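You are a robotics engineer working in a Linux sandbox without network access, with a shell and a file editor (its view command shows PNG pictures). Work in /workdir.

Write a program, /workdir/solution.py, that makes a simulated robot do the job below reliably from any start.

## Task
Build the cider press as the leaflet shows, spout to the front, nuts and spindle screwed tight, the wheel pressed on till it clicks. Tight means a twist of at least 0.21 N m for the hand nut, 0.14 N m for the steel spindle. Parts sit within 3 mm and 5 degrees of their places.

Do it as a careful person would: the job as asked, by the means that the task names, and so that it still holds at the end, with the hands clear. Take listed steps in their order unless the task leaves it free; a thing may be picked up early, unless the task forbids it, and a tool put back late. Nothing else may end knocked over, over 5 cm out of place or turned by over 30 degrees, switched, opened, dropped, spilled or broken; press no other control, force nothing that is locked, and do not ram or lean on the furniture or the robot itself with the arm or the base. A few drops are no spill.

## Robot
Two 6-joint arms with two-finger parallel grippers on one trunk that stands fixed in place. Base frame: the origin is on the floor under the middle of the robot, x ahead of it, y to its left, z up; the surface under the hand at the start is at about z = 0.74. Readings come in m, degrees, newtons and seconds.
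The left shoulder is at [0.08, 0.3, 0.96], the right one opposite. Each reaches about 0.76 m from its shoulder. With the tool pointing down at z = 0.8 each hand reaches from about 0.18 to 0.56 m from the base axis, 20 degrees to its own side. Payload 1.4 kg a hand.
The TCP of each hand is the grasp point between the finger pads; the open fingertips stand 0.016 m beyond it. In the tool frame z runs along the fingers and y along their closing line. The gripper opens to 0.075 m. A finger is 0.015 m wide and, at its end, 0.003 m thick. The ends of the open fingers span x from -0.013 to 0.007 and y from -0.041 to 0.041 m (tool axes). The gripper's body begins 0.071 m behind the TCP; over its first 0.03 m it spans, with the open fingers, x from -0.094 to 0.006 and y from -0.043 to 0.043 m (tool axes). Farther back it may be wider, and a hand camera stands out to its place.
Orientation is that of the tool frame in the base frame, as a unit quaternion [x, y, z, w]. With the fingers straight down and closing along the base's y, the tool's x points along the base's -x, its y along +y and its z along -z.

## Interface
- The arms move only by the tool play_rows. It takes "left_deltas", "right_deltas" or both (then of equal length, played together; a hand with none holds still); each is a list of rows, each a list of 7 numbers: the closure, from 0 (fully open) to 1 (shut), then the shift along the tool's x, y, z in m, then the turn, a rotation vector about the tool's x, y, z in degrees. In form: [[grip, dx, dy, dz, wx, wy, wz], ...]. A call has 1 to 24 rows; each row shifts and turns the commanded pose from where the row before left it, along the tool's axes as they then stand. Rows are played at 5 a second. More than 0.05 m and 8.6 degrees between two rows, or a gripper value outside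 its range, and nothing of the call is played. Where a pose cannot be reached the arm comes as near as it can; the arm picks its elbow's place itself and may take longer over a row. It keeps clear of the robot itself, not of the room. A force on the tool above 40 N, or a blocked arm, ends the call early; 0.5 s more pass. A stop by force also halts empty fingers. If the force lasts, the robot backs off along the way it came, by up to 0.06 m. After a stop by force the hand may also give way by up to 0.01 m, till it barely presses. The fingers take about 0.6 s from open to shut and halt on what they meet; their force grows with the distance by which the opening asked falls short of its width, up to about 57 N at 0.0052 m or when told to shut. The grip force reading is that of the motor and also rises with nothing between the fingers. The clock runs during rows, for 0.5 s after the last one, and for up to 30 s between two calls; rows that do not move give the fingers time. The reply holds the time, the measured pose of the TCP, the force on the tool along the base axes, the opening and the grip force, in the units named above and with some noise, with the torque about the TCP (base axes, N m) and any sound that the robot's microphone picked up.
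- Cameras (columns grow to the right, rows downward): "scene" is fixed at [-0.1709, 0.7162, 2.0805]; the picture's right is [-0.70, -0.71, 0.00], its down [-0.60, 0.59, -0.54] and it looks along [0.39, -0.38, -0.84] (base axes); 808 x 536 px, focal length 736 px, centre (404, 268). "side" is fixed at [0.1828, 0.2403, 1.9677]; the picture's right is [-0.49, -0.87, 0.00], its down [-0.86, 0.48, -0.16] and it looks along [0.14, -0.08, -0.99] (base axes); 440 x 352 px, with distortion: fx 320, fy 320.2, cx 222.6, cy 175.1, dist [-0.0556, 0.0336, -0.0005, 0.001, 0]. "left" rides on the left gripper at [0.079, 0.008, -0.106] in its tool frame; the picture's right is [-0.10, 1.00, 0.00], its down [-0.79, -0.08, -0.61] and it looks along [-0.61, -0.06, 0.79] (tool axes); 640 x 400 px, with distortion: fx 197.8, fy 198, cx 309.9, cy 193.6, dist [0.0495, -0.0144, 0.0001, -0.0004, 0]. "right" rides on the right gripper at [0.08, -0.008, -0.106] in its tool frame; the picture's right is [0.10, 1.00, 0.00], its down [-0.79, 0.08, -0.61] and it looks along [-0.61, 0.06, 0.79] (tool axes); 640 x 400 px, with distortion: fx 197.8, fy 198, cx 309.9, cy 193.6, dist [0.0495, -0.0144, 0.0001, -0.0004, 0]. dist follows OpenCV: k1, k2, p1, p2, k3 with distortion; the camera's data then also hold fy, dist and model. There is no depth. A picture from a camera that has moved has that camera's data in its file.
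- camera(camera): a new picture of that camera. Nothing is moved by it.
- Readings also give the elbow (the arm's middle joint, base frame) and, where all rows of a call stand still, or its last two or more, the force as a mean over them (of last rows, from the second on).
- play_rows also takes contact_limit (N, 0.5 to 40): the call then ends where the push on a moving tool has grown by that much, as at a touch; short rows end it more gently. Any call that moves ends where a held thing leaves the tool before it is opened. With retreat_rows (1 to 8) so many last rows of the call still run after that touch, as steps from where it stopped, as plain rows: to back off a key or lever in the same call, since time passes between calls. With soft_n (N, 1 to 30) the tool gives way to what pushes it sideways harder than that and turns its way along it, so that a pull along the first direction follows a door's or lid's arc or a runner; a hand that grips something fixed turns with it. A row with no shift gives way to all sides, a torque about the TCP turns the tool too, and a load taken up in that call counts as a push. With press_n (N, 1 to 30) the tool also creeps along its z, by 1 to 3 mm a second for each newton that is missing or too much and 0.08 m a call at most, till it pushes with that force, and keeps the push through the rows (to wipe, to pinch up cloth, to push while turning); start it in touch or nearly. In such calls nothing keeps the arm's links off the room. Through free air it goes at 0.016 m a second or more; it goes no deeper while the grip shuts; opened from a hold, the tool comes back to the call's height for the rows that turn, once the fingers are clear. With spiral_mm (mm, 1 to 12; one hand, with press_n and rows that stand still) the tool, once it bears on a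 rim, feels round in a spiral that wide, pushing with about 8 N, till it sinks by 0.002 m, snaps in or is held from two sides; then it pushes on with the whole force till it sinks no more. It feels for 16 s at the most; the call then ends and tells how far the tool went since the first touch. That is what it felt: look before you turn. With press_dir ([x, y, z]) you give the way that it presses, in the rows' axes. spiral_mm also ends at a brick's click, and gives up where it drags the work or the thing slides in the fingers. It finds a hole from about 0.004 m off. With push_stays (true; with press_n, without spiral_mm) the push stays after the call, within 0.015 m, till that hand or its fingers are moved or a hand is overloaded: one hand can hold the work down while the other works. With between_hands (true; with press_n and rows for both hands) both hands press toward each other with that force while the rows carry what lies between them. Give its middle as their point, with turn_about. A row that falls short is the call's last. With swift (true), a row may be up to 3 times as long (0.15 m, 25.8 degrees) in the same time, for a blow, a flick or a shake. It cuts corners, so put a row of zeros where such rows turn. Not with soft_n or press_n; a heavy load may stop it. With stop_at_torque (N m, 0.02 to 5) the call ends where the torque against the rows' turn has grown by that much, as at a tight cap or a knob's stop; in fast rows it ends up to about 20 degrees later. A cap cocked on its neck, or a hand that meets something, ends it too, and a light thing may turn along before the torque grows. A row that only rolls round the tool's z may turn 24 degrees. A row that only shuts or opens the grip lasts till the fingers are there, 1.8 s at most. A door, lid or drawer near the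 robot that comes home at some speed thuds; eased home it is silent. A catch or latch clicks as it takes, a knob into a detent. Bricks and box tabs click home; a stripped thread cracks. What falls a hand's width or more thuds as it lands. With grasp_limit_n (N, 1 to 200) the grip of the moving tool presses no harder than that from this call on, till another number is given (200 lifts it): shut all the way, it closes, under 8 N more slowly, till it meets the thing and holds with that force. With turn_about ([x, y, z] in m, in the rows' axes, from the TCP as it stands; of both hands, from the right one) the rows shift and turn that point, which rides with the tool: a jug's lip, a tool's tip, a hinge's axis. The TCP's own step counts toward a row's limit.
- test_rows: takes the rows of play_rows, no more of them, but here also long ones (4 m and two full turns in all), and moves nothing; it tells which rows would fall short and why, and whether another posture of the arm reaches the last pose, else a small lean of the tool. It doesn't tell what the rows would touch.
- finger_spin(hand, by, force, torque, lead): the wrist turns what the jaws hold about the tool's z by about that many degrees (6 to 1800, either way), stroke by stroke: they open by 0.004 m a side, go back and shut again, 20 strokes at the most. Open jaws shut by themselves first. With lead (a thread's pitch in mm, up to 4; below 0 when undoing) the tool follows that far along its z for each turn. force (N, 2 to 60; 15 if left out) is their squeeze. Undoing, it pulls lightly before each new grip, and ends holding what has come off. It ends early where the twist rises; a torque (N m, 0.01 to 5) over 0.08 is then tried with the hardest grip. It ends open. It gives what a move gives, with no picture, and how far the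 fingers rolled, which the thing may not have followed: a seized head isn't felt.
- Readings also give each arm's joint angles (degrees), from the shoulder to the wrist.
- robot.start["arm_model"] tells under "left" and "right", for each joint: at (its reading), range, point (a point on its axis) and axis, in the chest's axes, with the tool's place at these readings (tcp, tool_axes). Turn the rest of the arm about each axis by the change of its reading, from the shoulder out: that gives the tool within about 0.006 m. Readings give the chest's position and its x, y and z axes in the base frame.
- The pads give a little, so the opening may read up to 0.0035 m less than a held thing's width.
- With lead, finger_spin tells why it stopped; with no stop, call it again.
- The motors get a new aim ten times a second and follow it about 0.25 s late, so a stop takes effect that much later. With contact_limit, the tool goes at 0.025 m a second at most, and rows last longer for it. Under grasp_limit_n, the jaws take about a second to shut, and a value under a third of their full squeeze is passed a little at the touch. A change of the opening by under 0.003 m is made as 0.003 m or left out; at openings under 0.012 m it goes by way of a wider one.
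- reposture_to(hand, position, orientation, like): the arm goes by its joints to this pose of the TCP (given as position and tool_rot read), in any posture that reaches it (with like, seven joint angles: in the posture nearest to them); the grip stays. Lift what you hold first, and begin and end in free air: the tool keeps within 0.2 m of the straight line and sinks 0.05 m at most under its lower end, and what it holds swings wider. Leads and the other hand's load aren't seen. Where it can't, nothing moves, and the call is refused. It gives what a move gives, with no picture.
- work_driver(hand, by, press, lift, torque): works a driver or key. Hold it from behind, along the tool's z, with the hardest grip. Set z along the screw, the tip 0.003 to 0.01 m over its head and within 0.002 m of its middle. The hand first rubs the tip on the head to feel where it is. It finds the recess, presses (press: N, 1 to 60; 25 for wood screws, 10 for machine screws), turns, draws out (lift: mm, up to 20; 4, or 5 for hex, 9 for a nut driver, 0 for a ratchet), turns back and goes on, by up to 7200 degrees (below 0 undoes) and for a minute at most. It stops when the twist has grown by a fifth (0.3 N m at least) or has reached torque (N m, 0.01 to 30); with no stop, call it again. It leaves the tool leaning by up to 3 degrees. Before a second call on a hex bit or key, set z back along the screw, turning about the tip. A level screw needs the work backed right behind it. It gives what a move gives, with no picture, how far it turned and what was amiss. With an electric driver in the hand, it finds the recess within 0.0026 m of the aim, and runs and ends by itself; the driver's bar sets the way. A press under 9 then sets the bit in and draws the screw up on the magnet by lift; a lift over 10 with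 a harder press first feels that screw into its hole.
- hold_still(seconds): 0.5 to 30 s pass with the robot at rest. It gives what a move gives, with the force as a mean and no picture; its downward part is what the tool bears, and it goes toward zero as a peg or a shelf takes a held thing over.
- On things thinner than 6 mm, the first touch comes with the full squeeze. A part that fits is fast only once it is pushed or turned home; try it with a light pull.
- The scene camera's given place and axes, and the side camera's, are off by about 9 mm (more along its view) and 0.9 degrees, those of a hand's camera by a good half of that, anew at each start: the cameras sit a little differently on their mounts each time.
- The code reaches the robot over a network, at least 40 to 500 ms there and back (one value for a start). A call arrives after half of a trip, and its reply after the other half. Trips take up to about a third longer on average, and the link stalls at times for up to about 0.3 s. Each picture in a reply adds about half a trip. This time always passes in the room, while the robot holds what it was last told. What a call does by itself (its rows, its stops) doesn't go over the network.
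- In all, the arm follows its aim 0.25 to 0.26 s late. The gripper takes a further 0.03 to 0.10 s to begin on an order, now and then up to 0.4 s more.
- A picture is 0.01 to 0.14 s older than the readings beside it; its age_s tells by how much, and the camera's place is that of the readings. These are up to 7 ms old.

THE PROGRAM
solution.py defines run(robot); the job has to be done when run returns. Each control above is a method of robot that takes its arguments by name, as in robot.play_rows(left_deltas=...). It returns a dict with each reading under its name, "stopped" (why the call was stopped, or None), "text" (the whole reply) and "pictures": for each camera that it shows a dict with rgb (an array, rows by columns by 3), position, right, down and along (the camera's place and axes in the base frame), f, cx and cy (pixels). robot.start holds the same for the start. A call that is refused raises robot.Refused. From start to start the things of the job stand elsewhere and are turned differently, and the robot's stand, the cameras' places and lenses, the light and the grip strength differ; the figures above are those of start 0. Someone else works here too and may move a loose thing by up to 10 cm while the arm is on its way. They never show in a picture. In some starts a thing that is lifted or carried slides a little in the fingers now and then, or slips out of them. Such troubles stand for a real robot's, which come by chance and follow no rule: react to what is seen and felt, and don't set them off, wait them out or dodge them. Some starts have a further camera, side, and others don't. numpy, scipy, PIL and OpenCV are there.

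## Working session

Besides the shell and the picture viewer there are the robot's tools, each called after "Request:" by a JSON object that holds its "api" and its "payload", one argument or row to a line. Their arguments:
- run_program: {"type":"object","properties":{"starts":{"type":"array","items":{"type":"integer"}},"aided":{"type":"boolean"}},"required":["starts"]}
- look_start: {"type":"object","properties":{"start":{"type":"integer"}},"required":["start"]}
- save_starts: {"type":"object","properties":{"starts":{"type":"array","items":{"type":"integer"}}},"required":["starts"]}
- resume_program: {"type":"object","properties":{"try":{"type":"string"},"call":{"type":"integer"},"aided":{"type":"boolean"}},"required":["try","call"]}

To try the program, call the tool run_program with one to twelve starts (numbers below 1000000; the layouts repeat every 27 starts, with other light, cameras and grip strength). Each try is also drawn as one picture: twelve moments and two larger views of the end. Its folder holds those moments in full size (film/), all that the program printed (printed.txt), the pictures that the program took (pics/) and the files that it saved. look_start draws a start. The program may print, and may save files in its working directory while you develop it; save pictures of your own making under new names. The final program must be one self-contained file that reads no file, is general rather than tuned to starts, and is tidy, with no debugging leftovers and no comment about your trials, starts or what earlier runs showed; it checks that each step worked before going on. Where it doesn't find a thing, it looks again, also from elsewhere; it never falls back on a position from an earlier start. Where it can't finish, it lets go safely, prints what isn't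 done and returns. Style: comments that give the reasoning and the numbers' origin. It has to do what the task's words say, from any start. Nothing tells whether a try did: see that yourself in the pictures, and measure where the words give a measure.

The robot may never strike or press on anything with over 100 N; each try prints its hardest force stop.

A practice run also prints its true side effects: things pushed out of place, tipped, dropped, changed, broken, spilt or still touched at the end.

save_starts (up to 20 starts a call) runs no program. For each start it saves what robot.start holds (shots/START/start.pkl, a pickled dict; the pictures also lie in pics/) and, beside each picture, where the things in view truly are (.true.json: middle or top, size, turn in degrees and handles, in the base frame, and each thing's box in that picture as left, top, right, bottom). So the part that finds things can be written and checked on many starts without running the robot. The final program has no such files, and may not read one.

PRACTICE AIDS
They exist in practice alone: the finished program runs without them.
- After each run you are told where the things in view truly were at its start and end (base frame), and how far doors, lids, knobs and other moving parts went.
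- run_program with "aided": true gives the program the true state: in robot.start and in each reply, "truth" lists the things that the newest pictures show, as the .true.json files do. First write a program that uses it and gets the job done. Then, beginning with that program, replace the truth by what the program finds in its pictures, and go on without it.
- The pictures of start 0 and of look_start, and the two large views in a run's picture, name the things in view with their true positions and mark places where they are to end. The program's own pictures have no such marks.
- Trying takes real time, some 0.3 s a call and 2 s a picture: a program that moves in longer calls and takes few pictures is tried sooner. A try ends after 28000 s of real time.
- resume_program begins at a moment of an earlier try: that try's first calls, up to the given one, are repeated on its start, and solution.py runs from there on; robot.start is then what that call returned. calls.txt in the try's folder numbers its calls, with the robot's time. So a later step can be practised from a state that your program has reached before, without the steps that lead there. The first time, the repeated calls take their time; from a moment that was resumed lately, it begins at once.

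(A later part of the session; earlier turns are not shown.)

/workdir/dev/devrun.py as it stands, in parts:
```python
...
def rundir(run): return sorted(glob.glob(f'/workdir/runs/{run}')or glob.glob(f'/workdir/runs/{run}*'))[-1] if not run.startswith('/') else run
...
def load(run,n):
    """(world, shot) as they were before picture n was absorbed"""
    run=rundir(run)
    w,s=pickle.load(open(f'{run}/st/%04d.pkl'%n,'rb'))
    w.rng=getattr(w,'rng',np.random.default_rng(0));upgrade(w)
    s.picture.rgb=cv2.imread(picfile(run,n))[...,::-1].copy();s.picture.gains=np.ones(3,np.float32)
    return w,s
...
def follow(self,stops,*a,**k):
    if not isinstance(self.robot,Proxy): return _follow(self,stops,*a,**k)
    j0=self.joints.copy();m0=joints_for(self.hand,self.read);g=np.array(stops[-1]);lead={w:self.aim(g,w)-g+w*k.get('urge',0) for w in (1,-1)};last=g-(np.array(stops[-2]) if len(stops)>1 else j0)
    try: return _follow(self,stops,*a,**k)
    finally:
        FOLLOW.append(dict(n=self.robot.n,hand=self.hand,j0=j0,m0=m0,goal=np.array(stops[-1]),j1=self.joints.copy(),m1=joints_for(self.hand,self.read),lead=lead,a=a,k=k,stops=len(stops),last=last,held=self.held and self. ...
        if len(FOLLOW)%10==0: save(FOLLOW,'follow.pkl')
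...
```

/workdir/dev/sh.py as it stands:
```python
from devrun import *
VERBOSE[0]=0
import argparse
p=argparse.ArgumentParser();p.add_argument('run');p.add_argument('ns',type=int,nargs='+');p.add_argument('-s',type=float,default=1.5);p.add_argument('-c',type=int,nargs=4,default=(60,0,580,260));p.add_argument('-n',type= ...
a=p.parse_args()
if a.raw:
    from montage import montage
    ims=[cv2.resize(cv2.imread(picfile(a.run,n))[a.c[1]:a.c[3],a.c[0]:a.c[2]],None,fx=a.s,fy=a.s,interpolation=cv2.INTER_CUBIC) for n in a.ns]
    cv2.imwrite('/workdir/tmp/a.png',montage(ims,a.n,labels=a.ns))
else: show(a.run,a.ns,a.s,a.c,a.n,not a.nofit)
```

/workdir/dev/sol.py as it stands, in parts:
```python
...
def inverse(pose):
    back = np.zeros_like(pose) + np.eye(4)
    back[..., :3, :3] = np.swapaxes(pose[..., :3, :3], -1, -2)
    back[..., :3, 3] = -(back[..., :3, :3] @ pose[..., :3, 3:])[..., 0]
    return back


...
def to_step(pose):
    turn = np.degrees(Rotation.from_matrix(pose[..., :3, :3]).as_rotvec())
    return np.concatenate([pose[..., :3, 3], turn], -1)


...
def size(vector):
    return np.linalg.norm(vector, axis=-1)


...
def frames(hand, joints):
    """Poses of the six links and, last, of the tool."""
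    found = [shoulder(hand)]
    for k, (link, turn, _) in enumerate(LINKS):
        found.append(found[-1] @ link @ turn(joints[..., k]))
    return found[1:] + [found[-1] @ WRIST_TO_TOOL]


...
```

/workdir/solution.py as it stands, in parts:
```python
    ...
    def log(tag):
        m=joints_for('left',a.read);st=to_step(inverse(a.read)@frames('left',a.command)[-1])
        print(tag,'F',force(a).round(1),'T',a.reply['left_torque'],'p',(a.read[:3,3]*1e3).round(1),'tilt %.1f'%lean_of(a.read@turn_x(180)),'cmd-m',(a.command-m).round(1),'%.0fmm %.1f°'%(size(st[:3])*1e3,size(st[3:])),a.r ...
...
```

```bash
cd /workdir/dev; cat ideal.py; timeout 560 python t15.py w $(seq 0 26) 2>&1 | cut -c1-170
```

```text
"""Ideal worlds from the truth of the 27 layouts, for planner tests."""
from devrun import *
from layouts import layout
class Dummy:
    def __init__(s,n): s.start=pickle.load(open(f'/workdir/shots/{n}/start.pkl','rb'))
def ideal(n,cls=None):
    L=layout(n);b=(cls or Bench)(Dummy(n));w=b.world
    p=np.array(L['juice pan'][0]['centre'][:2])-[0,.0165];B=p+[.105,-.305]
    b.base.pose=shift(*B,TABLE_Z);b.add(PAN,shift(*p,TABLE_Z)@turn_z(-90))
    at=lambda t,dy=0:shift(*t['centre'][:2],TABLE_Z)@turn_z(t['yaw']+dy)
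    S=L['oak stave'];c=np.mean([t['centre'][:2] for t in S],0);b.add(FULL_RACK,shift(*c,TABLE_Z)@turn_z(S[0]['yaw']))
    for k,nm in((BEAM,'cross beam'),(HOOP,'top hoop'),(RING,'slotted ring'),(RAM,'wooden ram'),(NUT,'hand nut')):
        for t in L.get(nm,[]): b.add(k,at(t))
    for t in L.get('steel spindle',[]):
        q=turn_z(t['yaw'])@SPINDLE.rests[0];b.add(SPINDLE,moved(q,np.r_[t['centre'][:2],TABLE_Z]-apply(q,SPINDLE.shape.middle)*[1,1,0]))
    b.add(WHEEL,shift(B[0]-.06,B[1]+.514,TABLE_Z))
    for a in b.arms: a.floor=TABLE_Z;a.joints=np.array([52*SIDE[a.hand],-8,85,55,0,0.])
    return b

 0 [0.49 0.1 ]   dwheel:0.6 L3 tilt33 wound[-24  36  86  66   2   5] 3s;
 1 [0.49 0.15]   dwheel:0.6 L3 tilt33 wound[-20  31  92  64  -2  -4] 3s;
 2 [0.6 0.1]   dwheel:1.0 L2 tilt48 wound[-22  47  81  60  -3  -4] 2s;
 3 [0.49 0.05]   dwheel:0.7 L2 tilt36 wound[-30  39  84  65   0   0] 3s;
 4 [0.59 0.05]   dwheel:1.2 L2 tilt48 wound[-24  52  73  63   3   4] 2s;
 5 [0.59 0.  ]   dwheel:1.9 L2 tilt48 wound[-29  60  61  68   0   1] 2s;
 6 [0.59 0.1 ]   dwheel:1.0 L2 tilt48 wound[-22  47  81  59  -3  -4] 2s;
 7 [0.55 0.15]   dwheel:0.7 L3 tilt39 wound[-18  37  87  63  -1  -2] 2s;
 8 [0.65 0.05]   dwheel:5.0 L2 tilt51 wound[-22  65  54  69   4   5] 2s;
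 9 [0.55 0.1 ]   dwheel:0.8 L2 tilt39 wound[-24  42  81  65  -4  -7] 2s;
 10 [ 0.64 -0.  ]   dwheel:inf by_stopover:inf by_hand:6.0 L4 R2 tilt84 wound[ 26  55 104  14  -4   0] 19s;
 11 [0.55 0.  ]   dwheel:1.0 L2 tilt48 wound[-32  46  82  59  -1  -1] 2s;
 12 [0.59 0.1 ]   dwheel:1.0 L2 tilt48 wound[-22  47  81  59  -3  -4] 2s;
 13 [0.59 0.2 ]   dwheel:1.0 L3 tilt48 wound[-10  39  91  56   3   4] 2s;
 14 [0.65 0.05]   dwheel:5.0 L2 tilt51 wound[-22  65  54  69   4   5] 2s;
 15 [0.49 0.05]   dwheel:0.7 L2 tilt36 wound[-30  39  84  65   0   0] 3s;
 16 [0.59 0.05]   dwheel:1.2 L2 tilt48 wound[-24  52  73  63   3   4] 2s;
 17 [0.49 0.1 ]   dwheel:0.6 L3 tilt33 wound[-24  36  86  66   2   5] 3s;
 18 [0.59 0.15]   dwheel:1.0 L3 tilt45 wound[-16  45  82  61   0  -1] 2s;
 19 [0.49 0.05]   dwheel:0.7 L2 tilt36 wound[-30  39  84  65   0   0] 3s;
 20 [0.55 0.05]   dwheel:0.9 L2 tilt42 wound[-27  45  79  64   1   2] 3s;
 21 [0.59 0.1 ]   dwheel:1.0 L2 tilt48 wound[-22  47  81  59  -3  -4] 2s;
 22 [0.59 0.1 ]   dwheel:1.0 L2 tilt48 wound[-22  47  81  59  -3  -4] 2s;
 23 [0.59 0.  ]   dwheel:1.9 L2 tilt48 wound[-29  60  61  68   0   1] 2s;
 24 [0.49 0.15]   dwheel:0.6 L3 tilt33 wound[-20  31  92  64  -2  -4] 3s;
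 25 [0.59 0.2 ]   dwheel:1.0 L3 tilt48 wound[-10  39  91  56   3   4] 2s;
 26 [0.49 0.1 ]   dwheel:0.6 L3 tilt33 wound[-24  36  86  66   2   5] 3s;
rss 153
```

```bash
cd /workdir/dev; cat > t34.py <<'E'
from devrun import *
import collections
D=collections.defaultdict(list)
for f in glob.glob('/workdir/runs/037*/follow.pkl'):
    for r in pickle.load(open(f,'rb')):
        if r['k'].get('free',True) and not r['k'].get('press'): D[r['held']].append(r['F'][2])
for k,v in D.items(): print(k,len(v),'median %.2f'%np.median(v),np.percentile(v,[25,75]))
E
python t34.py; grep -h -A6 "hook" ../runs/03[567]*/log.txt ../runs/035*/printed.txt | cut -c1-150 | head -40
```

```text
None 4257 median -0.20 [-0.6  0.2]
pan 1614 median 1.15 [-2.7  3.7]
ring 50 median -1.30 [-1.6 -1. ]
stave 1717 median -0.10 [-0.6  0.8]
hoop 108 median -1.20 [-1.9 -0.2]
ram 58 median -1.25 [-1.7 -0.8]
beam 1208 median -2.60 [-3.9 -0.2]
nut 297 median -0.40 [-0.9  0.1]
spindle 37 median -1.40 [-1.7 -1.1]
wheel 311 median -1.20 [-1.7 -0.7]
    hook tilt 43 cost 5.3 765  F [-0.4 -0.1 -0.1] w45.6   
  #771 r cam 0.5mm 0.06° (0.1s) 
  #777 r cam 1.0mm 0.13° (0.1s) bas80/56
    direct hoop inf 777  F [-0.7 -1.1 -0.8] w23.9   
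    by_stopover inf 777  F [-0.7 -1.1 -0.8] w23.9   
    by_hand 6.3 777  F [-0.7 -1.1 -0.8] w23.9   
    take hoop right grip 0 tilt 48 at [ 0.7  -0.18  0.75] ([696, -187, 749], 2.0)
--
    hook tilt 42 cost 5.4 138  F [ 2.2 -0.4 -1. ] w18.7   
  #142 l cam 0.7mm 0.20° (0.1s) 
  #148 l cam 0.3mm 0.03° (0.2s) 
    direct ring 0.8 148  F [ 0.2 -0.2 -0.5] w0.0   
    take ring left grip 0 tilt 36 at [0.61 0.58 0.75] ([611, 584, 750], -178.0)
  #151 l cam 0.8mm 0.10° (0.1s) bas93/103
  #157 l cam 0.4mm 0.03° (0.2s) bas91/96
--
    hook tilt 41 cost 5.0 577  F [-0.4 -0.5 -0.8] w24.0   
  #580 r cam 2.1mm 0.32° (0.1s) 
  #586 r cam 1.9mm 0.34° (0.2s) bas100/55
    direct hoop inf 586  F [-0.3 -0.3 -0.7] w24.0   
    by_stopover inf 586  F [-0.3 -0.3 -0.7] w24.0   
    by_hand 4.7 586  F [-0.3 -0.3 -0.7] w24.0   
    take hoop right grip 0 tilt 42 at [ 0.65 -0.16  0.75] ([636, -161, 749], 151.0)
--
    hook tilt 43 cost 5.7 125  F [ 0.8 -0.2 -0.4] w18.7   
  #129 l cam 1.3mm 0.14° (0.1s) 
  #135 l cam 1.0mm 0.12° (0.1s) 
    direct ring 1.0 135  F [-0.2  0.2 -0.2] w0.0   
    take ring left grip 0 tilt 36 at [0.61 0.58 0.75] ([614, 585, 750], 179.0)
  #138 l cam 0.7mm 0.05° (0.1s) bas90/99
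  #142 l cam 0.3mm 0.15° (0.1s) bas89/99
```

```bash
cd /workdir; for r in 166 167 170 176 178 184 187; do echo == $r; awk '/-- fit 12/{p=1} /done 12/{print;exit} p' runs/037_start$r/log.txt | grep -v "^  #\|^== snap\|^!! \|^    down" | cut -c1-130 | head -14; done
```

```text
== 166
-- fit 12 beam call 706 t 1374.0
    direct beam inf 706  F [-0.5 -0.1 -0.4] w43.8   
    by_hand 7.8 706  F [-0.5 -0.1 -0.4] w43.8   
    take beam left grip 1 tilt 30 at [0.44 0.05 0.75] ([433, 40, 751], -89.0)
    take beam right grip 7 tilt 49 at [ 0.4  -0.05  0.98] ([387, -57, 978], -18.0)
While fitting the beam: the right arm was stopped: stopped in row 5 (right hand): the arm was blocked; the commanded pose is now t
-- fit 12 beam call 755 t 1464.8
    direct beam 3.8 755  F [-0.1  0.1  0.1] w45.9   
    take beam right grip 8 tilt 99 at [0.57 0.08 0.93] ([575, 65, 930], -90.0)
    hover 797 [-1.3 0.2 39.2 | -0.2 0.9 -0.5] F [ 0.2 -0.4  0.2] w21.9 m100/111  
    look 800 [2.7 1.5 40.9 | 0.9 -6.4 -0.0] F [-2.2 -1.1  0. ] w21.9 m100/111  
    look 804 [1.2 1.8 39.8 | 0.3 -7.0 0.6] F [-1.4 -0.5  0.4] w21.9 m100/112  
    hover 845 [-1.3 -0.6 39.7 | -0.6 0.9 -0.1] F [-0.6  0.   0.5] w21.9 m100/111  
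    look 848 [1.4 2.4 44.1 | 2.3 -6.1 0.2] F [-2.3  0.2  0.4] w21.9 m100/111  
== 167
-- fit 12 beam call 753 t 1374.8
    direct beam inf 753  F [-0.9 -1.1 -1.1] w75.0   
    by_hand 7.3 753  F [-0.9 -1.1 -1.1] w75.0   
    take beam left grip 0 tilt 21 at [ 0.41 -0.02  0.75] ([414, -16, 751], 109.0)
    take beam right grip 7 tilt 145 at [0.34 0.05 0.96] ([337, 50, 965], 157.0)
    hover 835 [-11.7 20.0 33.3 | -0.6 1.9 3.8] F [-6.5  0.3 -1.8] w21.8 m100/48  
    look 837 [-14.4 19.7 11.8 | 0.9 -1.0 2.0] F [-7.2  2.1 -0.4] w21.8 m100/48  
    look 841 [-14.6 19.2 -0.1 | -0.1 -0.2 2.7] F [ 0.6  1.4 -1. ] w21.8 m100/50  
    hover 885 [-10.1 19.2 39.8 | -0.7 0.8 3.2] F [-5.9  1.7 -0.6] w21.8 m100/53  
    look 888 [-9.9 18.5 35.5 | -1.5 -1.8 3.5] F [-7.4  1.   2.7] w21.8 m100/62  
    look 892 [-9.6 14.1 28.1 | -5.1 0.4 4.2] F [1.3 2.8 0. ] w21.8 m100/62  
    hover 936 [-10.2 -22.6 -1.8 | 1.0 8.9 8.3] F [ 5.7  0.2 -0.3] w21.8 m98/122  
While fitting the beam: the beam cannot be brought to its place as it is held.
-- fit 12 beam call 939 t 1705.5
== 170
-- fit 12 beam call 914 t 1779.0
    direct beam inf 914  F [-0.4  0.8  0.6] w44.0   
    by_hand 7.3 914  F [-0.4  0.8  0.6] w44.0   
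    take beam left grip 0 tilt 24 at [0.44 0.04 0.75] ([440, 31, 751], 88.0)
    take beam right grip 8 tilt 135 at [ 0.38 -0.03  0.97] ([379, -34, 969], 143.0)
    hover 986 [-7.2 7.9 35.3 | -2.3 1.2 2.0] F [-1.4 -0.8 -1.6] w21.8 m92/57  
    look 988 [-3.1 6.1 42.1 | 1.1 -5.7 3.8] F [-0.7  0.5  0.7] w21.8 m100/57  
    look 992 [-3.3 5.2 39.6 | -0.3 -5.9 4.8] F [-0.2  0.5 -1.4] w21.8 m100/58  
    hover 1036 [-1.7 0.8 38.1 | -1.9 1.3 0.2] F [ 3.7  2.3 -2. ] w21.8 m100/59  
    look 1039 [3.1 0.0 45.5 | 2.7 -5.6 -0.8] F [-0.7  0.4 -0.4] w21.8 m100/58  
    look 1043 [1.6 0.2 1.6 | -0.8 -0.5 0.6] F [ 1.7  1.1 -0.2] w21.8 m100/58  
    left 1046 [0.1 -0.5 -0.2 | 0.0 -0.0 -0.8] F [ 0.6  0.3 -0.5] w31.8 m99/120  
++ done 12 beam fails 0 at [-0.0 -0.1 165.3 | -0.0 -0.0 89.2] truth ([645, 49, 916], 90.0)
== 176
-- fit 12 beam call 877 t 1420.4
    direct beam inf 877  F [0.2 0.2 0.4] w34.6   
    by_hand 7.6 877  F [0.2 0.2 0.4] w34.6   
    take beam right grip 0 tilt 18 at [ 0.47 -0.    0.75] ([473, 7, 751], 71.0)
    take beam left grip 7 tilt 135 at [ 0.35 -0.04  0.99] ([358, -35, 990], 27.0)
    hover 965 [-5.1 -4.8 36.6 | 1.3 0.3 -2.1] F [-1.5  0.2  0.4] w21.8 m94/67  
    look 968 [-5.2 -5.0 39.1 | 0.1 -6.8 -4.6] F [-4.5  2.1  0.5] w21.8 m100/55  
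    look 972 [-6.7 -4.7 33.7 | 2.7 -7.1 -6.3] F [-0.3  0.8 -0.4] w21.8 m100/55  
    hover 1016 [-2.3 -1.0 39.9 | 1.6 1.2 -1.1] F [ 0.  -0.7  0.1] w21.8 m100/70  
    look 1019 [-3.7 2.8 43.7 | -2.0 -5.5 -4.7] F [-2.2 -0.4  0.6] w21.8 m100/82  
    look 1023 [-2.8 4.3 39.9 | -0.1 -4.9 -4.3] F [ 0.  -0.4 -0.4] w21.8 m100/81  
    hover 1055 [-0.8 1.3 42.3 | 1.4 0.8 0.1] F [ 0.2 -0.4 -0.5] w21.8 m100/79  
    look 1058 [-0.6 1.2 1.9 | 0.0 0.1 -0.1] F [-0.4 -0.5 -0.6] w21.8 m100/80  
    left 1061 [-1.3 0.5 -0.3 | -0.1 -0.0 -0.3] F [-0.1 -1.1 -0.5] w31.7 m100/118  
== 178
-- fit 12 beam call 520 t 969.2
    direct beam inf 520  F [-1.2  0.3  0. ] w24.0   
    by_hand 7.5 520  F [-1.2  0.3  0. ] w24.0   
    take beam left grip 0 tilt 18 at [ 0.41 -0.    0.75] ([415, -4, 751], -71.0)
    take beam right grip 7 tilt 36 at [ 0.31 -0.03  0.97] ([309, -27, 970], -17.0)
    hover 596 [6.7 -8.3 36.4 | -1.9 0.5 -2.2] F [ 1.3  0.4 -3.4] w21.7 m97/91  
    look 599 [6.0 -2.8 29.7 | 4.2 -2.5 -1.3] F [ 0.8 -0.4 -1.8] w21.7 m100/91  
    look 603 [6.8 -3.0 28.0 | 5.1 -1.9 -1.8] F [-3.  -1.9 -2.7] w21.7 m100/95  
    hover 637 [-0.1 1.2 40.1 | -0.8 -0.2 0.9] F [ 0.6  0.1 -3.7] w21.7 m100/97  
    look 640 [2.3 0.7 46.2 | 2.6 -6.5 -0.5] F [-2.4 -0.2  1.1] w21.7 m100/98  
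    look 644 [2.5 1.6 41.0 | 0.2 -7.5 -0.3] F [-0.3  0.  -2.5] w21.7 m100/99  
    hover 678 [-0.9 -1.0 40.4 | -0.8 0.5 0.7] F [-0.2 -0.1 -3. ] w21.7 m100/100  
    look 681 [2.8 -0.0 45.5 | 2.3 -6.5 -0.4] F [-1.5 -0.3  0.8] w21.7 m100/99  
    look 685 [2.6 1.3 41.0 | 0.2 -7.6 -0.0] F [ 0.4  0.4 -2.9] w21.7 m100/101  
== 184
-- fit 12 beam call 697 t 1118.9
    direct beam inf 697  F [ 0.2 -0.1 -0.3] w34.8   
    by_hand 7.5 697  F [ 0.2 -0.1 -0.3] w34.8   
    take beam left grip 0 tilt 18 at [0.43 0.09 0.75] ([418, 88, 751], -84.0)
    take beam right grip 7 tilt 51 at [ 0.37 -0.05  0.97] ([364, -52, 967], -22.0)
    hover 776 [-0.8 2.9 32.0 | -2.1 0.8 1.5] F [ 6.   5.1 -5. ] w21.8 m100/83  
    look 778 [0.9 2.8 16.4 | 0.5 -2.2 0.5] F [ 5.8  1.7 -2.2] w21.8 m100/85  
    look 782 [0.0 2.5 -0.4 | -0.2 0.1 0.5] F [ 3.7  2.8 -3.1] w21.8 m100/87  
    left 785 [-0.0 -0.0 -0.3 | -0.2 -0.0 0.9] F [0.  0.5 0. ] w31.8 m100/189  
++ done 12 beam fails 0 at [-0.0 -0.0 165.2 | -0.1 0.1 90.6] truth ([594, 99, 916], -90.0)
== 187
-- fit 12 beam call 1642 t 2597.1
    direct beam inf 1642  F [-1.4 -0.1 -0.8] w43.9   
    by_hand 7.5 1642  F [-1.4 -0.1 -0.8] w43.9   
    take beam left grip 0 tilt 9 at [0.4  0.17 0.75] ([398, 180, 751], -94.0)
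    take beam right grip 8 tilt 119 at [0.31 0.09 0.97] ([308, 97, 973], -25.0)
While fitting the beam: the right arm was stopped: stopped in row 19 (right hand): the arm was blocked; the commanded pose is now 
While fitting the beam: the right arm was stopped: stopped in row 10 (right hand): the arm was blocked; the commanded pose is now 
While fitting the beam: the right arm was stopped: stopped in row 11 (right hand): the arm was blocked; the commanded pose is now 
While fitting the beam: the right arm was stopped: stopped in row 10 (right hand): the arm was blocked; the commanded pose is now 
While fitting the beam: the right arm was stopped: stopped in row 10 (right hand): the arm was blocked; the commanded pose is now 
While fitting the beam: the right arm was stopped: stopped in row 10 (right hand): the arm was blocked; the commanded pose is now 
While fitting the beam: the right arm was stopped: stopped in row 10 (right hand): the arm was blocked; the commanded pose is now 
While fitting the beam: the right arm was stopped: stopped in row 10 (right hand): the arm was blocked; the commanded pose is now 
While fitting the beam: the right arm was stopped: stopped in row 9 (right hand): the arm was blocked; the commanded pose is now t
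```

```bash
cd /workdir/dev; cat > t34.py <<'E'
from devrun import *
import collections
D=collections.defaultdict(list)
for f in sorted(glob.glob('/workdir/runs/03[57]*/follow.pkl')):
    for r in pickle.load(open(f,'rb')):
        if r['k'].get('free',True) and 'opening' in r['k'] and np.abs(r['goal']-r['j0']).max()>15: D[r['held']].append((r['F'][2],f.split('/')[3][9:]))
for k,v in D.items():
    z=[a for a,_ in v];print(k,len(v),'median %.2f'%np.median(z),np.percentile(z,[10,25,75,90]))
for k in ('beam','pan'): print(k,' '.join('%s:%.1f'%(b,a) for a,b in D[k]))
E
python t34.py
```

```text
None 1063 median -0.20 [-0.9 -0.6  0.3  0.6]
pan 28 median -2.55 [-3.3  -2.92 -2.27 -1.91]
ring 17 median -1.40 [-1.72 -1.5  -1.   -0.76]
stave 122 median -0.40 [-1.1  -0.88  0.    0.3 ]
hoop 16 median -1.35 [-2.05 -1.82 -0.57 -0.05]
ram 11 median -1.40 [-2.   -1.95 -0.9  -0.8 ]
beam 44 median -3.10 [-4.5 -4.  -0.2  0.2]
nut 18 median -0.45 [-1.13 -0.88 -0.2   0.23]
spindle 7 median -1.30 [-1.74 -1.6  -1.15 -1.02]
wheel 31 median -1.50 [-2.2  -1.8  -1.05 -0.4 ]
beam 1:-4.5 15:-2.3 166:-4.8 166:0.0 166:-4.3 166:-3.1 166:-3.3 166:0.1 166:0.6 166:-2.9 166:-4.1 166:-5.7 166:1.1 166:0.4 167:-3.9 167:0.2 167:-3.1 167:-2.7 167:-4.0 167:-0.2 170:-3.9 170:-1.9 175:-3.3 175:0.7 175:-0.1 176:-3.8 176:0.2 178:-4.1 178:-3.0 178:-4.8 178:-2.5 178:-3.3 178:-1.6 178:-4.0 178:-0.6 178:-3.8 178:-3.8 178:-4.5 184:-5.0 184:-4.3 187:-4.0 187:-0.2 187:-3.0 187:0.0
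pan 1:-2.0 13:-3.0 15:-2.7 2:-3.3 7:-2.9 9:-2.5 164:-1.7 164:-2.2 164:-2.0 164:-2.8 164:-2.5 164:1.6 164:-2.0 164:-2.3 164:-3.6 164:0.7 164:-2.5 166:-3.5 167:-3.3 170:-2.7 172:-2.8 173:-3.2 175:-2.4 176:-2.6 177:-2.9 178:-2.3 184:-3.1 187:-2.4
```

```bash
cd /workdir; awk '/-- fit 12/{p=1} p' runs/037_start187/log.txt | cut -c1-170 | head -36; cd dev; cat t20.py
```

```text
-- fit 12 beam call 1642 t 2597.1
    direct beam inf 1642  F [-1.4 -0.1 -0.8] w43.9   
    by_hand 7.5 1642  F [-1.4 -0.1 -0.8] w43.9   
    take beam left grip 0 tilt 9 at [0.4  0.17 0.75] ([398, 180, 751], -94.0)
  #1645 l cam 0.9mm 0.25° (0.2s) bas93/115
  #1648 l cam 0.2mm 0.12° (0.1s) bas92/109
  #1652 l cam 0.7mm 0.11° (0.1s) bas94/107
  #1655 l cam 0.5mm 0.17° (0.1s) bas92/118 bea*92/98
  #1658 l cam 0.5mm 0.23° (0.2s) bas98/164 bea*95/96
    take beam right grip 8 tilt 119 at [0.31 0.09 0.97] ([308, 97, 973], -25.0)
  #1661 r cam 1.0mm 0.23° (0.2s) bas95/190 bea*98/166
  #1667 r cam 0.4mm 0.17° (0.1s) bas94/193 bea*99/122
  #1669 r cam 0.5mm 0.36° (0.1s) bas95/200 bea*98/83
  #1679 r cam 0.4mm 0.15° (0.2s) bas4/201 rac10/95 bea*100/62 hoo29/72 rin28/35
!! call 1683 play_rows heard None stopped stopped in row 19 (right hand): the arm was blocked; the commanded pose is now the measured one
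While fitting the beam: the right arm was stopped: stopped in row 19 (right hand): the arm was blocked; the commanded pose is now the measured one.
== snap t1684 call 1684 t 2665.1
!! call 1688 play_rows heard None stopped stopped in row 10 (right hand): the arm was blocked; the commanded pose is now the measured one
While fitting the beam: the right arm was stopped: stopped in row 10 (right hand): the arm was blocked; the commanded pose is now the measured one.
== snap t1689 call 1689 t 2672.9
!! call 1693 play_rows heard None stopped stopped in row 11 (right hand): the arm was blocked; the commanded pose is now the measured one
While fitting the beam: the right arm was stopped: stopped in row 11 (right hand): the arm was blocked; the commanded pose is now the measured one.
== snap t1694 call 1694 t 2680.8
!! call 1698 play_rows heard None stopped stopped in row 10 (right hand): the arm was blocked; the commanded pose is now the measured one
While fitting the beam: the right arm was stopped: stopped in row 10 (right hand): the arm was blocked; the commanded pose is now the measured one.
== snap t1699 call 1699 t 2688.6
!! call 1703 play_rows heard None stopped stopped in row 10 (right hand): the arm was blocked; the commanded pose is now the measured one
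While fitting the beam: the right arm was stopped: stopped in row 10 (right hand): the arm was blocked; the commanded pose is now the measured one.
== snap t1704 call 1704 t 2696.4
!! call 1708 play_rows heard None stopped stopped in row 10 (right hand): the arm was blocked; the commanded pose is now the measured one
While fitting the beam: the right arm was stopped: stopped in row 10 (right hand): the arm was blocked; the commanded pose is now the measured one.
== snap t1709 call 1709 t 2704.2
!! call 1713 play_rows heard None stopped stopped in row 10 (right hand): the arm was blocked; the commanded pose is now the measured one
While fitting the beam: the right arm was stopped: stopped in row 10 (right hand): the arm was blocked; the commanded pose is now the measured one.
== snap t1714 call 1714 t 2712.0
!! call 1718 play_rows heard None stopped stopped in row 10 (right hand): the arm was blocked; the commanded pose is now the measured one
from devrun import *
F=pickle.load(open(rundir(sys.argv[1])+'/follow.pkl','rb'))
for f in F:
    if int(sys.argv[2])<=f['n']<=int(sys.argv[3]): print(f['n'],f['hand'][0],f['stops'],'goal',f['goal'].round(1),'move',(f['goal']-f['j0']).round(1),'err',(f['j1']-f['goal']).round(1),'F',f['F'].round(1))
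```

```bash
cd /workdir/dev; python t20.py 037_start187 1660 1700 | cut -c1-220; python sh.py 037_start187 1658 1661 1669 1679 -s 1 -c 0 0 640 400 -n 2
```

```text
1660 r 1 goal [ 36.8  -1.6 125.1  -5.9 -30.8  65. ] move [ 88.5   6.4  40.5 -61.  -31.   64.6] err [-0.1 -0.2 -0.9  1.1  0.3  0. ] F [0.3 0.1 0.2]
1662 r 2 goal [ 38.5   2.3 123.7  -9.1 -29.3  65.7] move [ 1.8  4.1 -0.5 -4.2  1.2  0.8] err [-0.2 -0.2  0.5  0.2 -0.4 -0.1] F [ 0.2 -0.2  1.1]
1663 r 1 goal [ 38.2   2.4 123.5  -8.9 -29.6  65.6] move [ 0.   0.3 -0.7  0.   0.   0. ] err [-0.   0.   0.6 -0.  -0.1 -0. ] F [-0.5 -1.7  0. ]
1664 r 1 goal [ 38.2   2.5 123.5  -8.9 -29.7  65.6] move [ 0.   0.  -0.6  0.   0.   0. ] err [ 0.1  0.   0.2  0.3  0.1 -0. ] F [ 0.  -0.1  0.3]
1665 r 1 goal [ 38.3   2.5 123.4  -8.7 -29.6  65.6] move [ 0.   0.  -0.4  0.   0.   0. ] err [ 0.1 -0.   0.4 -0.2 -0.1  0. ] F [-0.7  0.   0.5]
1666 r 1 goal [ 38.4   2.2 123.8  -8.9 -29.6  65.7] move [ 0.  -0.3  0.   0.   0.   0. ] err [-0.1  0.2 -0.   0.1  0.1 -0. ] F [0.  0.8 0.3]
1668 r 2 goal [ 40.1   6.3 122.1 -12.5 -28.3  66.7] move [ 1.8  3.9 -1.7 -3.7  1.3  1.1] err [ 0.2 -0.1  0.   0.4  0.2 -0. ] F [-0.6  0.5 -0.4]
1670 r 1 goal [ 40.3   6.2 122.4 -12.9 -28.1  66.7] move [ 0.   0.   0.2 -0.8  0.   0. ] err [-0.  -0.1 -0.1  0.5  0.3  0. ] F [ 0.  -0.6 -0.4]
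1671 r 1 goal [ 40.1   6.5 122.  -12.4 -28.6  66.7] move [-0.1  0.4 -0.2  0.  -0.8  0. ] err [-0.2  0.1  0.2 -0.1  0.2  0. ] F [ 0.  -0.2 -0.6]
1672 r 1 goal [ 40.2   6.3 122.2 -12.6 -28.4  66.7] move [ 0.2 -0.3  0.   0.   0.   0. ] err [-0.1  0.2 -0.1  0.2 -0.  -0.1] F [ 0.6  0.4 -0.4]
1673 r 1 goal [ 40.1   6.3 122.1 -12.3 -28.4  66.6] move [ 0.  -0.2  0.   0.   0.   0. ] err [-0.3 -0.1  0.   0.1  0.   0. ] F [-0.5 -0.1 -0.1]
1674 r 1 goal [ 40.2   6.2 122.1 -12.3 -28.4  66.6] move [0.3 0.  0.  0.  0.  0. ] err [-0.2 -0.   0.1 -0.1  0.   0. ] F [-0.7  0.  -0.5]
1675 r 1 goal [ 40.2   6.2 122.2 -12.4 -28.4  66.7] move [0.2 0.  0.  0.  0.  0. ] err [-0.2  0.  -0.   0.   0.   0. ] F [ 0.5 -1.2  0. ]
1678 l 4 goal [-20.2  -2.  103.   60.8  28.1   2.2] move [ 3.6 -2.6 -5.1  9.5  1.3  3.9] err [ 0.1 -0.2 -0.2  0.1 -0.2  0.8] F [0.6 0.  0.3]
1681 l 1 goal [52. -8. 85. 55.  0.  0.] move [ 72.1  -5.8 -17.8  -5.9 -28.   -3. ] err [ 0.1 -0.3 -0.4 -1.  -0.9 -0.6] F [ 0.2 -0.2 -0.8]
1684 r 1 goal [ 46.3  52.8  85.1 -53.4  32.7  92.3] move [  6.2  46.6 -37.2 -43.1  60.1  26.4] err [ 1.4  0.7  1.7  3.6 -2.5 -1. ] F [-1.8 -0.6 -0.2]
1689 r 3 goal [ 47.8  49.6  86.3 -45.2  30.1  91.5] move [-0.  -3.9 -0.5  4.4 -0.  -0. ] err [-0.1  1.5  0.2  6.8 -0.2 -0.7] F [ 0.2 -0.1  0.2]
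1694 r 4 goal [ 47.8  46.4  85.1 -32.2  30.   90.8] move [-0.  -4.7 -1.5  6.2 -0.  -0. ] err [-0.1  1.1  1.1  2.4 -0.4  0. ] F [0.5 0.8 0.5]
1699 r 3 goal [ 47.7  44.4  84.5 -24.7  29.7  90.9] move [-0.  -3.2 -1.7  5.  -0.  -0. ] err [-0.   0.9  1.4  1.  -0.6 -0. ] F [-0.4  0.6 -0.8]
```

View /workdir/tmp/a.png

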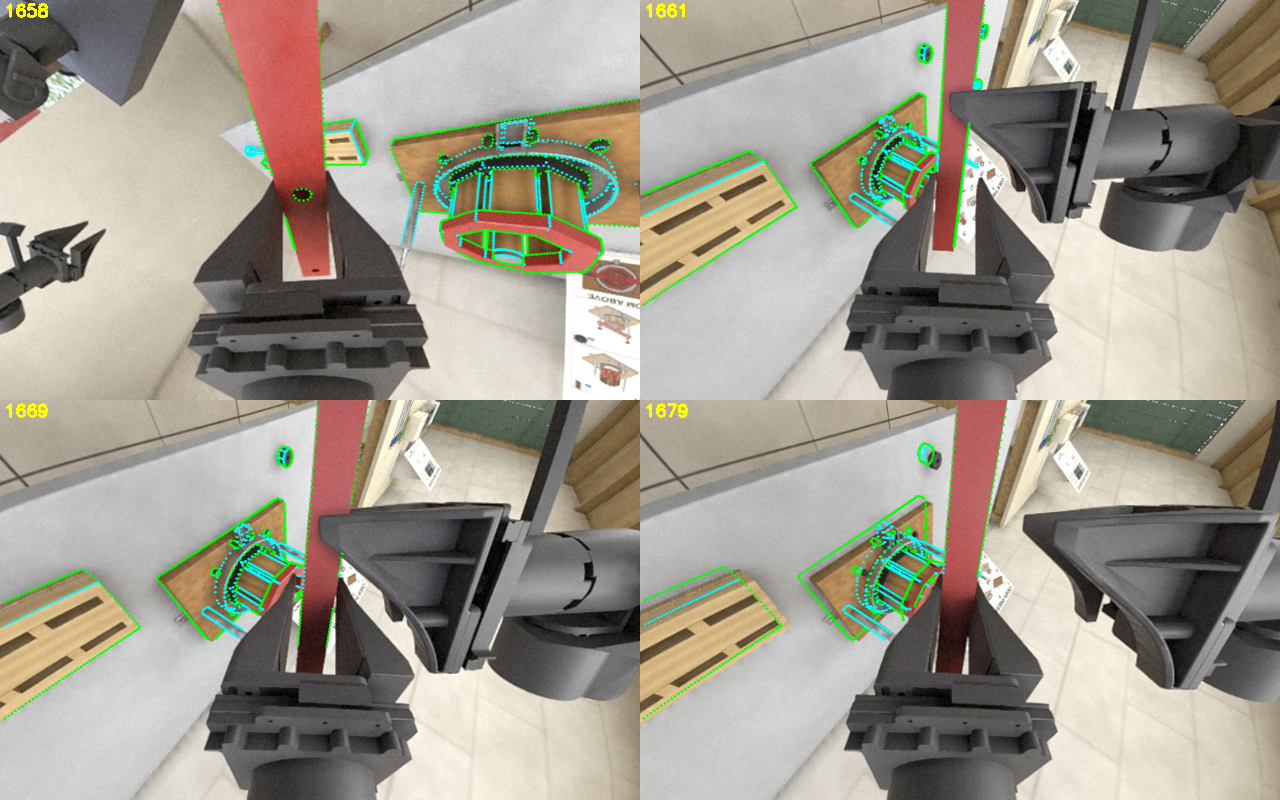

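```bash
cd /workdir; ls runs/037_start187 | head -20; sed -n 1678,1692p runs/037_start187/calls.txt; cd dev; cat > t35.py <<'E'
from devrun import *
F=pickle.load(open(rundir(sys.argv[1])+'/follow.pkl','rb'))
for f in F:
    if int(sys.argv[2])<=f['n']<=int(sys.argv[3]):
        c=f['goal']+(f['lead'][1]+f['lead'][-1])/2
        st=to_step(inverse(frames(f['hand'],f['m1'])[-1])@frames(f['hand'],c)[-1])
        print(f['n'],f['hand'][0],'m0',f['m0'].round(1),'cmd',c.round(1),'m1',f['m1'].round(1),'%.0f mm %.1f'%(size(st[:3])*1e3,size(st[3:])),'z %.0f'%(frames(f['hand'],f['m1'])[-1][2,3]*1e3))
E
python t35.py 037_start187 1682 1720; python t35.py 037_start166 735 756
```

```text
calls.txt
film
film.png
follow.pkl
log.txt
pics
printed.txt
snap
solution.py
st
1678 2653.1 s play_rows
1679 2653.2 s camera
1680 2654.2 s reposture_to
1681 2658.6 s play_rows
1682 2659.4 s reposture_to
1683 2664.3 s play_rows
1684 2665.1 s reposture_to
1685 2666.7 s hold_still
1686 2668.2 s hold_still
1687 2669.0 s reposture_to
1688 2672.1 s play_rows
1689 2672.9 s reposture_to
1690 2674.4 s hold_still
1691 2676.0 s hold_still
1692 2676.8 s reposture_to
1684 r m0 [ 40.    6.2 122.4 -10.3 -27.4  65.9] cmd [ 46.3  51.4  84.4 -57.   32.5  93.3] m1 [ 47.6  53.5  86.9 -49.8  30.1  91.3] 78 mm 13.5 z 965
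1689 r m0 [ 47.7  53.5  86.9 -49.6  30.2  91.5] cmd [ 47.7  48.1  85.6 -48.6  30.1  92.5] m1 [ 47.7  51.1  86.6 -38.4  30.   90.8] 86 mm 15.1 z 946
1694 r m0 [ 47.8  51.2  86.6 -38.4  30.   90.8] cmd [ 47.8  45.   84.3 -35.5  30.   91.8] m1 [ 47.7  47.6  86.2 -29.7  29.6  90.8] 70 mm 10.8 z 954
1699 r m0 [ 47.7  47.6  86.2 -29.7  29.7  90.9] cmd [ 47.7  42.9  83.7 -28.1  29.7  91.9] m1 [ 47.7  45.2  85.9 -23.8  29.1  90.9] 62 mm 9.3 z 959
1704 r m0 [ 47.8  45.2  85.9 -23.8  29.1  90.9] cmd [ 47.7  40.9  82.9 -21.9  29.1  91.8] m1 [ 47.7  43.5  84.6 -17.2  28.3  91.1] 64 mm 9.5 z 962
1709 r m0 [ 47.8  43.6  84.6 -17.2  28.4  91.1] cmd [ 47.8  39.5  81.1 -15.1  28.3  92. ] m1 [ 47.8  42.1  82.8 -10.1  27.5  91.2] 64 mm 9.7 z 965
1714 r m0 [ 47.8  42.2  82.7 -10.   27.3  91.2] cmd [47.7 38.5 78.6 -7.6 27.3 92.1] m1 [47.8 41.3 80.2 -2.7 26.1 91.2] 64 mm 9.8 z 965
1719 r m0 [47.8 41.4 80.  -2.2 25.8 91.2] cmd [47.7 38.1 75.4  0.4 25.7 92.1] m1 [47.7 40.9 78.1 11.1 24.9 90. ] 97 mm 17.2 z 936
735 l m0 [-41.9   6.9 130.6 -42.1   9.3 -28.5] cmd [-40.3  -2.5 138.1 -41.   10.9 -28.4] m1 [-40.3  -1.9 138.1 -41.   10.9 -28.1] 5 mm 0.6 z 1029
738 l m0 [-40.3  -1.9 138.1 -41.   11.  -28.2] cmd [52.  -8.3 84.8 54.9  0.  -0.1] m1 [52.3 -8.1 84.7 55.1  0.1  0.5] 2 mm 0.5 z 1144
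740 r m0 [ 18.7  11.   97.8  36.8 -27.4  22. ] cmd [ 27.2  43.5 103.3 -57.    9.3  92.5] m1 [ 28.4  44.9 107.1 -51.2   7.9  89.2] 72 mm 12.1 z 913
742 r m0 [ 28.4  44.9 107.1 -51.2   7.9  89.2] cmd [ 26.   45.8 102.4 -59.4   5.9  93.2] m1 [ 27.5  47.  106.4 -54.8   3.9  89.7] 69 mm 11.1 z 911
743 r m0 [ 27.5  47.  106.4 -54.8   3.9  89.7] cmd [ 26.   45.8 102.3 -59.5   6.   93.4] m1 [ 27.4  47.  106.3 -54.8   3.9  89.7] 71 mm 11.5 z 911
744 r m0 [ 27.4  47.  106.3 -54.8   3.9  89.7] cmd [ 26.   45.8 102.2 -59.6   6.1  93.5] m1 [ 27.4  47.  106.3 -54.6   3.9  89.9] 72 mm 11.7 z 911
745 r m0 [ 27.4  47.  106.3 -54.6   3.9  89.9] cmd [ 25.9  45.2 102.2 -58.3   6.2  93.6] m1 [ 27.4  46.9 106.2 -54.2   3.8  90. ] 73 mm 11.5 z 911
746 r m0 [ 27.4  46.9 106.2 -54.2   3.8  90. ] cmd [ 25.9  44.9 102.1 -57.7   6.2  93.6] m1 [ 27.4  46.4 106.3 -53.1   3.7  90.3] 74 mm 11.8 z 912
747 r m0 [ 27.4  46.4 106.3 -53.1   3.7  90.3] cmd [ 25.9  45.7 102.1 -59.5   6.3  93.7] m1 [ 27.4  47.  106.2 -54.4   3.4  90.3] 75 mm 12.2 z 912
749 r m0 [ 27.4  47.  106.2 -54.4   3.4  90.3] cmd [ 25.2  46.  101.4 -59.3   4.   93.7] m1 [ 26.6  48.4 103.9 -54.3   0.1  91.1] 72 mm 11.5 z 913
751 r m0 [ 26.6  48.4 103.9 -54.3   0.1  91.1] cmd [ 25.3  45.8 101.5 -59.4   4.4  93.8] m1 [ 26.8  48.2 104.1 -52.1  -0.4  90.5] 84 mm 14.2 z 905
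755 r m0 [ 26.8  48.2 104.1 -52.   -0.4  90.5] cmd [ 26.6  42.2 102.8 -50.9  -0.3  92. ] m1 [ 26.7  44.6 104.  -44.2  -1.   90.4] 65 mm 10.5 z 911
```

```bash
cd /workdir/dev; cat > t36.py <<'E'
from devrun import *
import re
R=[]
for d in sorted(glob.glob('/workdir/runs/037*')):
    stops={int(m.group(1)):m.group(2) for m in re.finditer(r'!! call (\d+) play_rows heard \S+ stopped (stopped in.*)',open(d+'/log.txt').read())}
    prev={}
    for f in pickle.load(open(d+'/follow.pkl','rb')):
        if f['k'].get('press'): continue
        c=f['goal']+(f['lead'][1]+f['lead'][-1])/2;T=lambda j:frames(f['hand'],j)[-1]
        st=to_step(inverse(T(f['m1']))@T(c));s=stops.get(f['n']-1,'')
        if s and 'blocked' not in s: continue
        R.append((size(st[:3])*1e3,size(st[3:]),bool(s),d[-3:],f['n'],f['held'],(c-f['m1']).round(1),size((T(c)-T(f['m0']))[:3,3])*1e3,size((T(f['m1'])-T(f['m0']))[:3,3])*1e3,s[11:18]))
R.sort(key=lambda r:-r[0])
B=[r for r in R if r[2]];N=[r for r in R if not r[2]]
print(len(B),len(N))
for r in B[:6]+B[-12:]+N[:22]: print('%.0fmm %.1f° %s %s %d %s %s cmd-start %.0f went %.0f %s'%r)
E
python t36.py
```

```text
33 11970
269mm 29.8° True 175 226 None [-27.8  11.2  -1.1  -6.5 -11.1   8.6] cmd-start 462 went 233 row 11 
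249mm 100.7° True 167 943 beam [ -6.9 -46.9  80.8 -50.6 -34.   91.6] cmd-start 336 went 240 row 21 
217mm 80.0° True 178 1375 beam [  9.2 -17.   28.5  -5.9  45.9 -69.1] cmd-start 252 went 132 row 23 
199mm 30.2° True 187 1524 ram [ 10.6  15.3 -11.4  -0.2 -17.6  -9. ] cmd-start 515 went 398 row 15 
197mm 51.3° True 178 1478 beam [  8.4 -18.9  22.8 -24.1  55.1   2.6] cmd-start 213 went 50 row 15 
174mm 81.5° True 178 1237 beam [ 14.   -9.1  22.2 -11.6  50.8 -75.1] cmd-start 216 went 109 row 24 
70mm 10.8° True 187 1694 beam [ 0.1 -2.6 -1.9 -5.8  0.4  1. ] cmd-start 78 went 10 row 11 
66mm 10.3° True 175 706 beam [-0.  -2.5 -1.8 -5.3  2.   0.9] cmd-start 65 went 7 row 10 
65mm 10.6° True 175 711 beam [-0.1 -2.6 -1.6 -5.4  1.9  1.4] cmd-start 64 went 8 row 10 
64mm 9.8° True 187 1714 beam [-0.  -2.8 -1.6 -4.9  1.2  0.9] cmd-start 65 went 6 row 10 
64mm 9.7° True 187 1709 beam [ 0.  -2.6 -1.7 -5.   0.8  0.8] cmd-start 66 went 6 row 10 
64mm 9.5° True 187 1704 beam [ 0.  -2.6 -1.7 -4.8  0.8  0.7] cmd-start 67 went 6 row 10 
63mm 14.8° True 175 691 beam [-0.3 -1.9 -1.  -7.   1.3  6.5] cmd-start 278 went 280 row 23 
62mm 9.3° True 187 1699 beam [-0.  -2.3 -2.2 -4.3  0.6  1. ] cmd-start 67 went 7 row 10 
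62mm 9.0° True 166 1068 beam [-0.  -2.4 -1.8 -4.9  0.4 -0.2] cmd-start 94 went 33 row 16 
62mm 14.4° True 175 728 beam [-0.1 -1.9 -0.9 -7.   1.9  6.1] cmd-start 140 went 106 row 23 
60mm 10.8° True 187 1729 beam [ 0.  -2.5 -2.  -5.7  0.2  1.3] cmd-start 53 went 20 row 9 (
30mm 6.1° True 164 1745 pan [ 0.6 -1.5  1.2  4.2 -4.6  0.9] cmd-start 195 went 176 row 17 
75mm 12.2° False 166 747 beam [-1.5 -1.3 -4.1 -5.2  2.8  3.4] cmd-start 74 went 1 
74mm 11.8° False 166 746 beam [-1.5 -1.5 -4.2 -4.6  2.5  3.3] cmd-start 75 went 1 
73mm 11.5° False 166 745 beam [-1.5 -1.6 -4.1 -4.1  2.4  3.6] cmd-start 73 went 0 
72mm 11.5° False 166 749 beam [-1.4 -2.4 -2.5 -5.   3.8  2.6] cmd-start 75 went 7 
72mm 12.1° False 166 740 beam [-1.1 -1.3 -3.7 -5.8  1.4  3.2] cmd-start 214 went 214 
72mm 11.7° False 166 744 beam [-1.5 -1.2 -4.1 -5.   2.2  3.6] cmd-start 72 went 0 
71mm 11.5° False 166 743 beam [-1.4 -1.2 -4.  -4.7  2.1  3.6] cmd-start 71 went 0 
69mm 11.1° False 166 742 beam [-1.4 -1.2 -4.  -4.5  2.   3.4] cmd-start 67 went 3 
68mm 10.2° False 166 1097 beam [-0.1 -0.6 -6.  -3.  -3.1 -1. ] cmd-start 317 went 322 
67mm 15.3° False 167 934 beam [-0.   0.1 -8.7  2.  12.8  2. ] cmd-start 65 went 4 
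66mm 18.6° False 167 919 beam [-1.1 -2.1 -7.7 -4.5 -0.4  4.3] cmd-start 44 went 23 
65mm 10.5° False 166 755 beam [-0.  -2.4 -1.3 -6.7  0.7  1.6] cmd-start 70 went 7 
64mm 13.9° False 167 933 beam [  0.1   1.3 -10.3   4.2  12.7   1.1] cmd-start 59 went 6 
63mm 10.3° False 166 1037 beam [ 0.  -2.2 -1.5 -6.5  0.   1.1] cmd-start 70 went 8 
62mm 13.8° False 167 936 beam [-0.   0.7 -8.2  2.2 12.7 -0.1] cmd-start 59 went 5 
62mm 10.5° False 166 1104 beam [ 0.1 -2.  -1.4 -7.   0.  -0.7] cmd-start 86 went 26 
61mm 10.6° False 166 1111 beam [-0.  -1.9 -1.3 -7.4  0.  -0.4] cmd-start 87 went 28 
61mm 10.6° False 178 1057 beam [ 0.1 -2.2 -1.2 -7.   0.4  1.3] cmd-start 71 went 11 
61mm 10.5° False 167 954 beam [ 0.1 -2.  -2.  -5.9  0.2  1.4] cmd-start 64 went 8 
61mm 10.7° False 166 1366 beam [ 0.  -2.1 -1.2 -7.1 -0.3 -0.6] cmd-start 86 went 26 
60mm 10.6° False 178 825 beam [ 0.2 -2.1 -1.2 -6.9  0.6  1.4] cmd-start 70 went 10 
60mm 10.0° False 178 1240 beam [ 0.  -2.  -1.7 -6.3 -0.7 -0.3] cmd-start 64 went 4 
```

```bash
cd /workdir
python - <<'E'
import glob,re
for d in sorted(glob.glob('runs/037*')):
    L=open(d+'/log.txt').read().splitlines();out=[];cur=None
    for l in L:
        if l.startswith('-- fit'):
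            k=int(l.split()[2]);name=l.split()[3]
            if cur is None or cur[0]!=k: cur=[k,name,0,'',int(l.split()[5])];out.append(cur)
        elif l.startswith('    hover'): cur[2]+=1
        elif l.startswith('    take'): p=l.split();cur[3]+=p[2][0].upper()+p[4]
        elif l.startswith('While') and cur: cur[3]+='!'
    print(d[-3:],' '.join('%s%s:%d'%(c[1][0] if c[1] not in('ram','spindle') else c[1][:2],c[3][:9].join('()') if c[1]=='stave' or '!' in c[3] else '',c[2]) for c in out))
E
```

```text
164 p(L20!L2!L2):42
166 p:1 r:1 s(L3):1 s(R5):1 s(L0):1 s(L0):2 s(R5):2 s(R0):1 s(R5):1 s(L1):1 h(R0!R0):1 ra(R0L0!!L0):1 b(L1R7!R8!R):12
167 p:1 r:1 s(L0):1 s(L3):1 s(R5):1 s(R5):1 s(L0):1 s(R0):1 s(R0!R0):8 s(R0):1 h:1 ra:1 b(L0R7!R7!R):6 n:1 n:1 sp(R1!):1 w(L3!L3!L3R):11
170 p:1 r:1 s(R4L3):2 s(R3L5):2 s(R5):2 s(R0):1 s(L0):1 s(L0):1 s(R5!R5):12 s(L1):1 h:1 ra:1 b:2 n(R0!L0R0!!):1
172 p:1 r:1 s(R4L5):1 s(R0):1 s(L1):1 s(R5):1 s(R0!R0!R0!):0
173 p:1 r:1 s(R3):1 s(R5):1 s(R0):1 s(R0):1 s(R0):3 s(R0!R5):4 s(R0!):1 s(!!!!):0
175 p:1 r:1 s(L3):1 s(L5!L5):1 s(L0):2 s(L0):1 s(L0):1 s(L0):1 s(L0):1 s(L0):1 h:1 ra:1 b(L0R8!!!!!):0
176 p:1 r:1 s(L3):1 s(R0!R0):8 s(L5):1 s(L1):3 s(R2):1 s(R5):1 s(R5):1 s(R5):1 h(R0!R0L0L0):2 ra:1 b:3 n(R0!R0):12 n:1 sp(R1R1!):1 w(L4!L4R3!R):10
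177 p:1 r:1 s(L0):1 s(L0):1 s(L0):1 s(L0!L1):7 s(R0):1 s(R0!R0):1 s(R0!R0!R0!):6
178 p:1 r:1 s(L3):1 s(L0):1 s(L5):1 s(R5):1 s(R0):1 s(R0):2 s(L1):1 s(R0):2 h:1 ra:1 b(L0R7!R7!R):30
184 p:1 r(L0!L0):1 s(L3):2 s(L5):1 s(L5):1 s(L0):1 s(L0):1 s(L0):1 s(R0):1 s(R0):1 h:1 ra:1 b:1 n:1 n:1 sp(R1!!!!!!!):1 w(L3!L3!L3L):12
187 p:1 r:1 s(L0):1 s(L3):2 s(L5):1 s(L1):1 s(L3):2 s(L0!L0!!L0):1 s(L0!!L0!L0):11 s(L1!L1!L1!):1 h:1 ra(R0!R0L0L0):1 b(L0R8!!!!!):1 n(L0!L0!L0L):28 n:1 sp:1 w(!!!!):0
```

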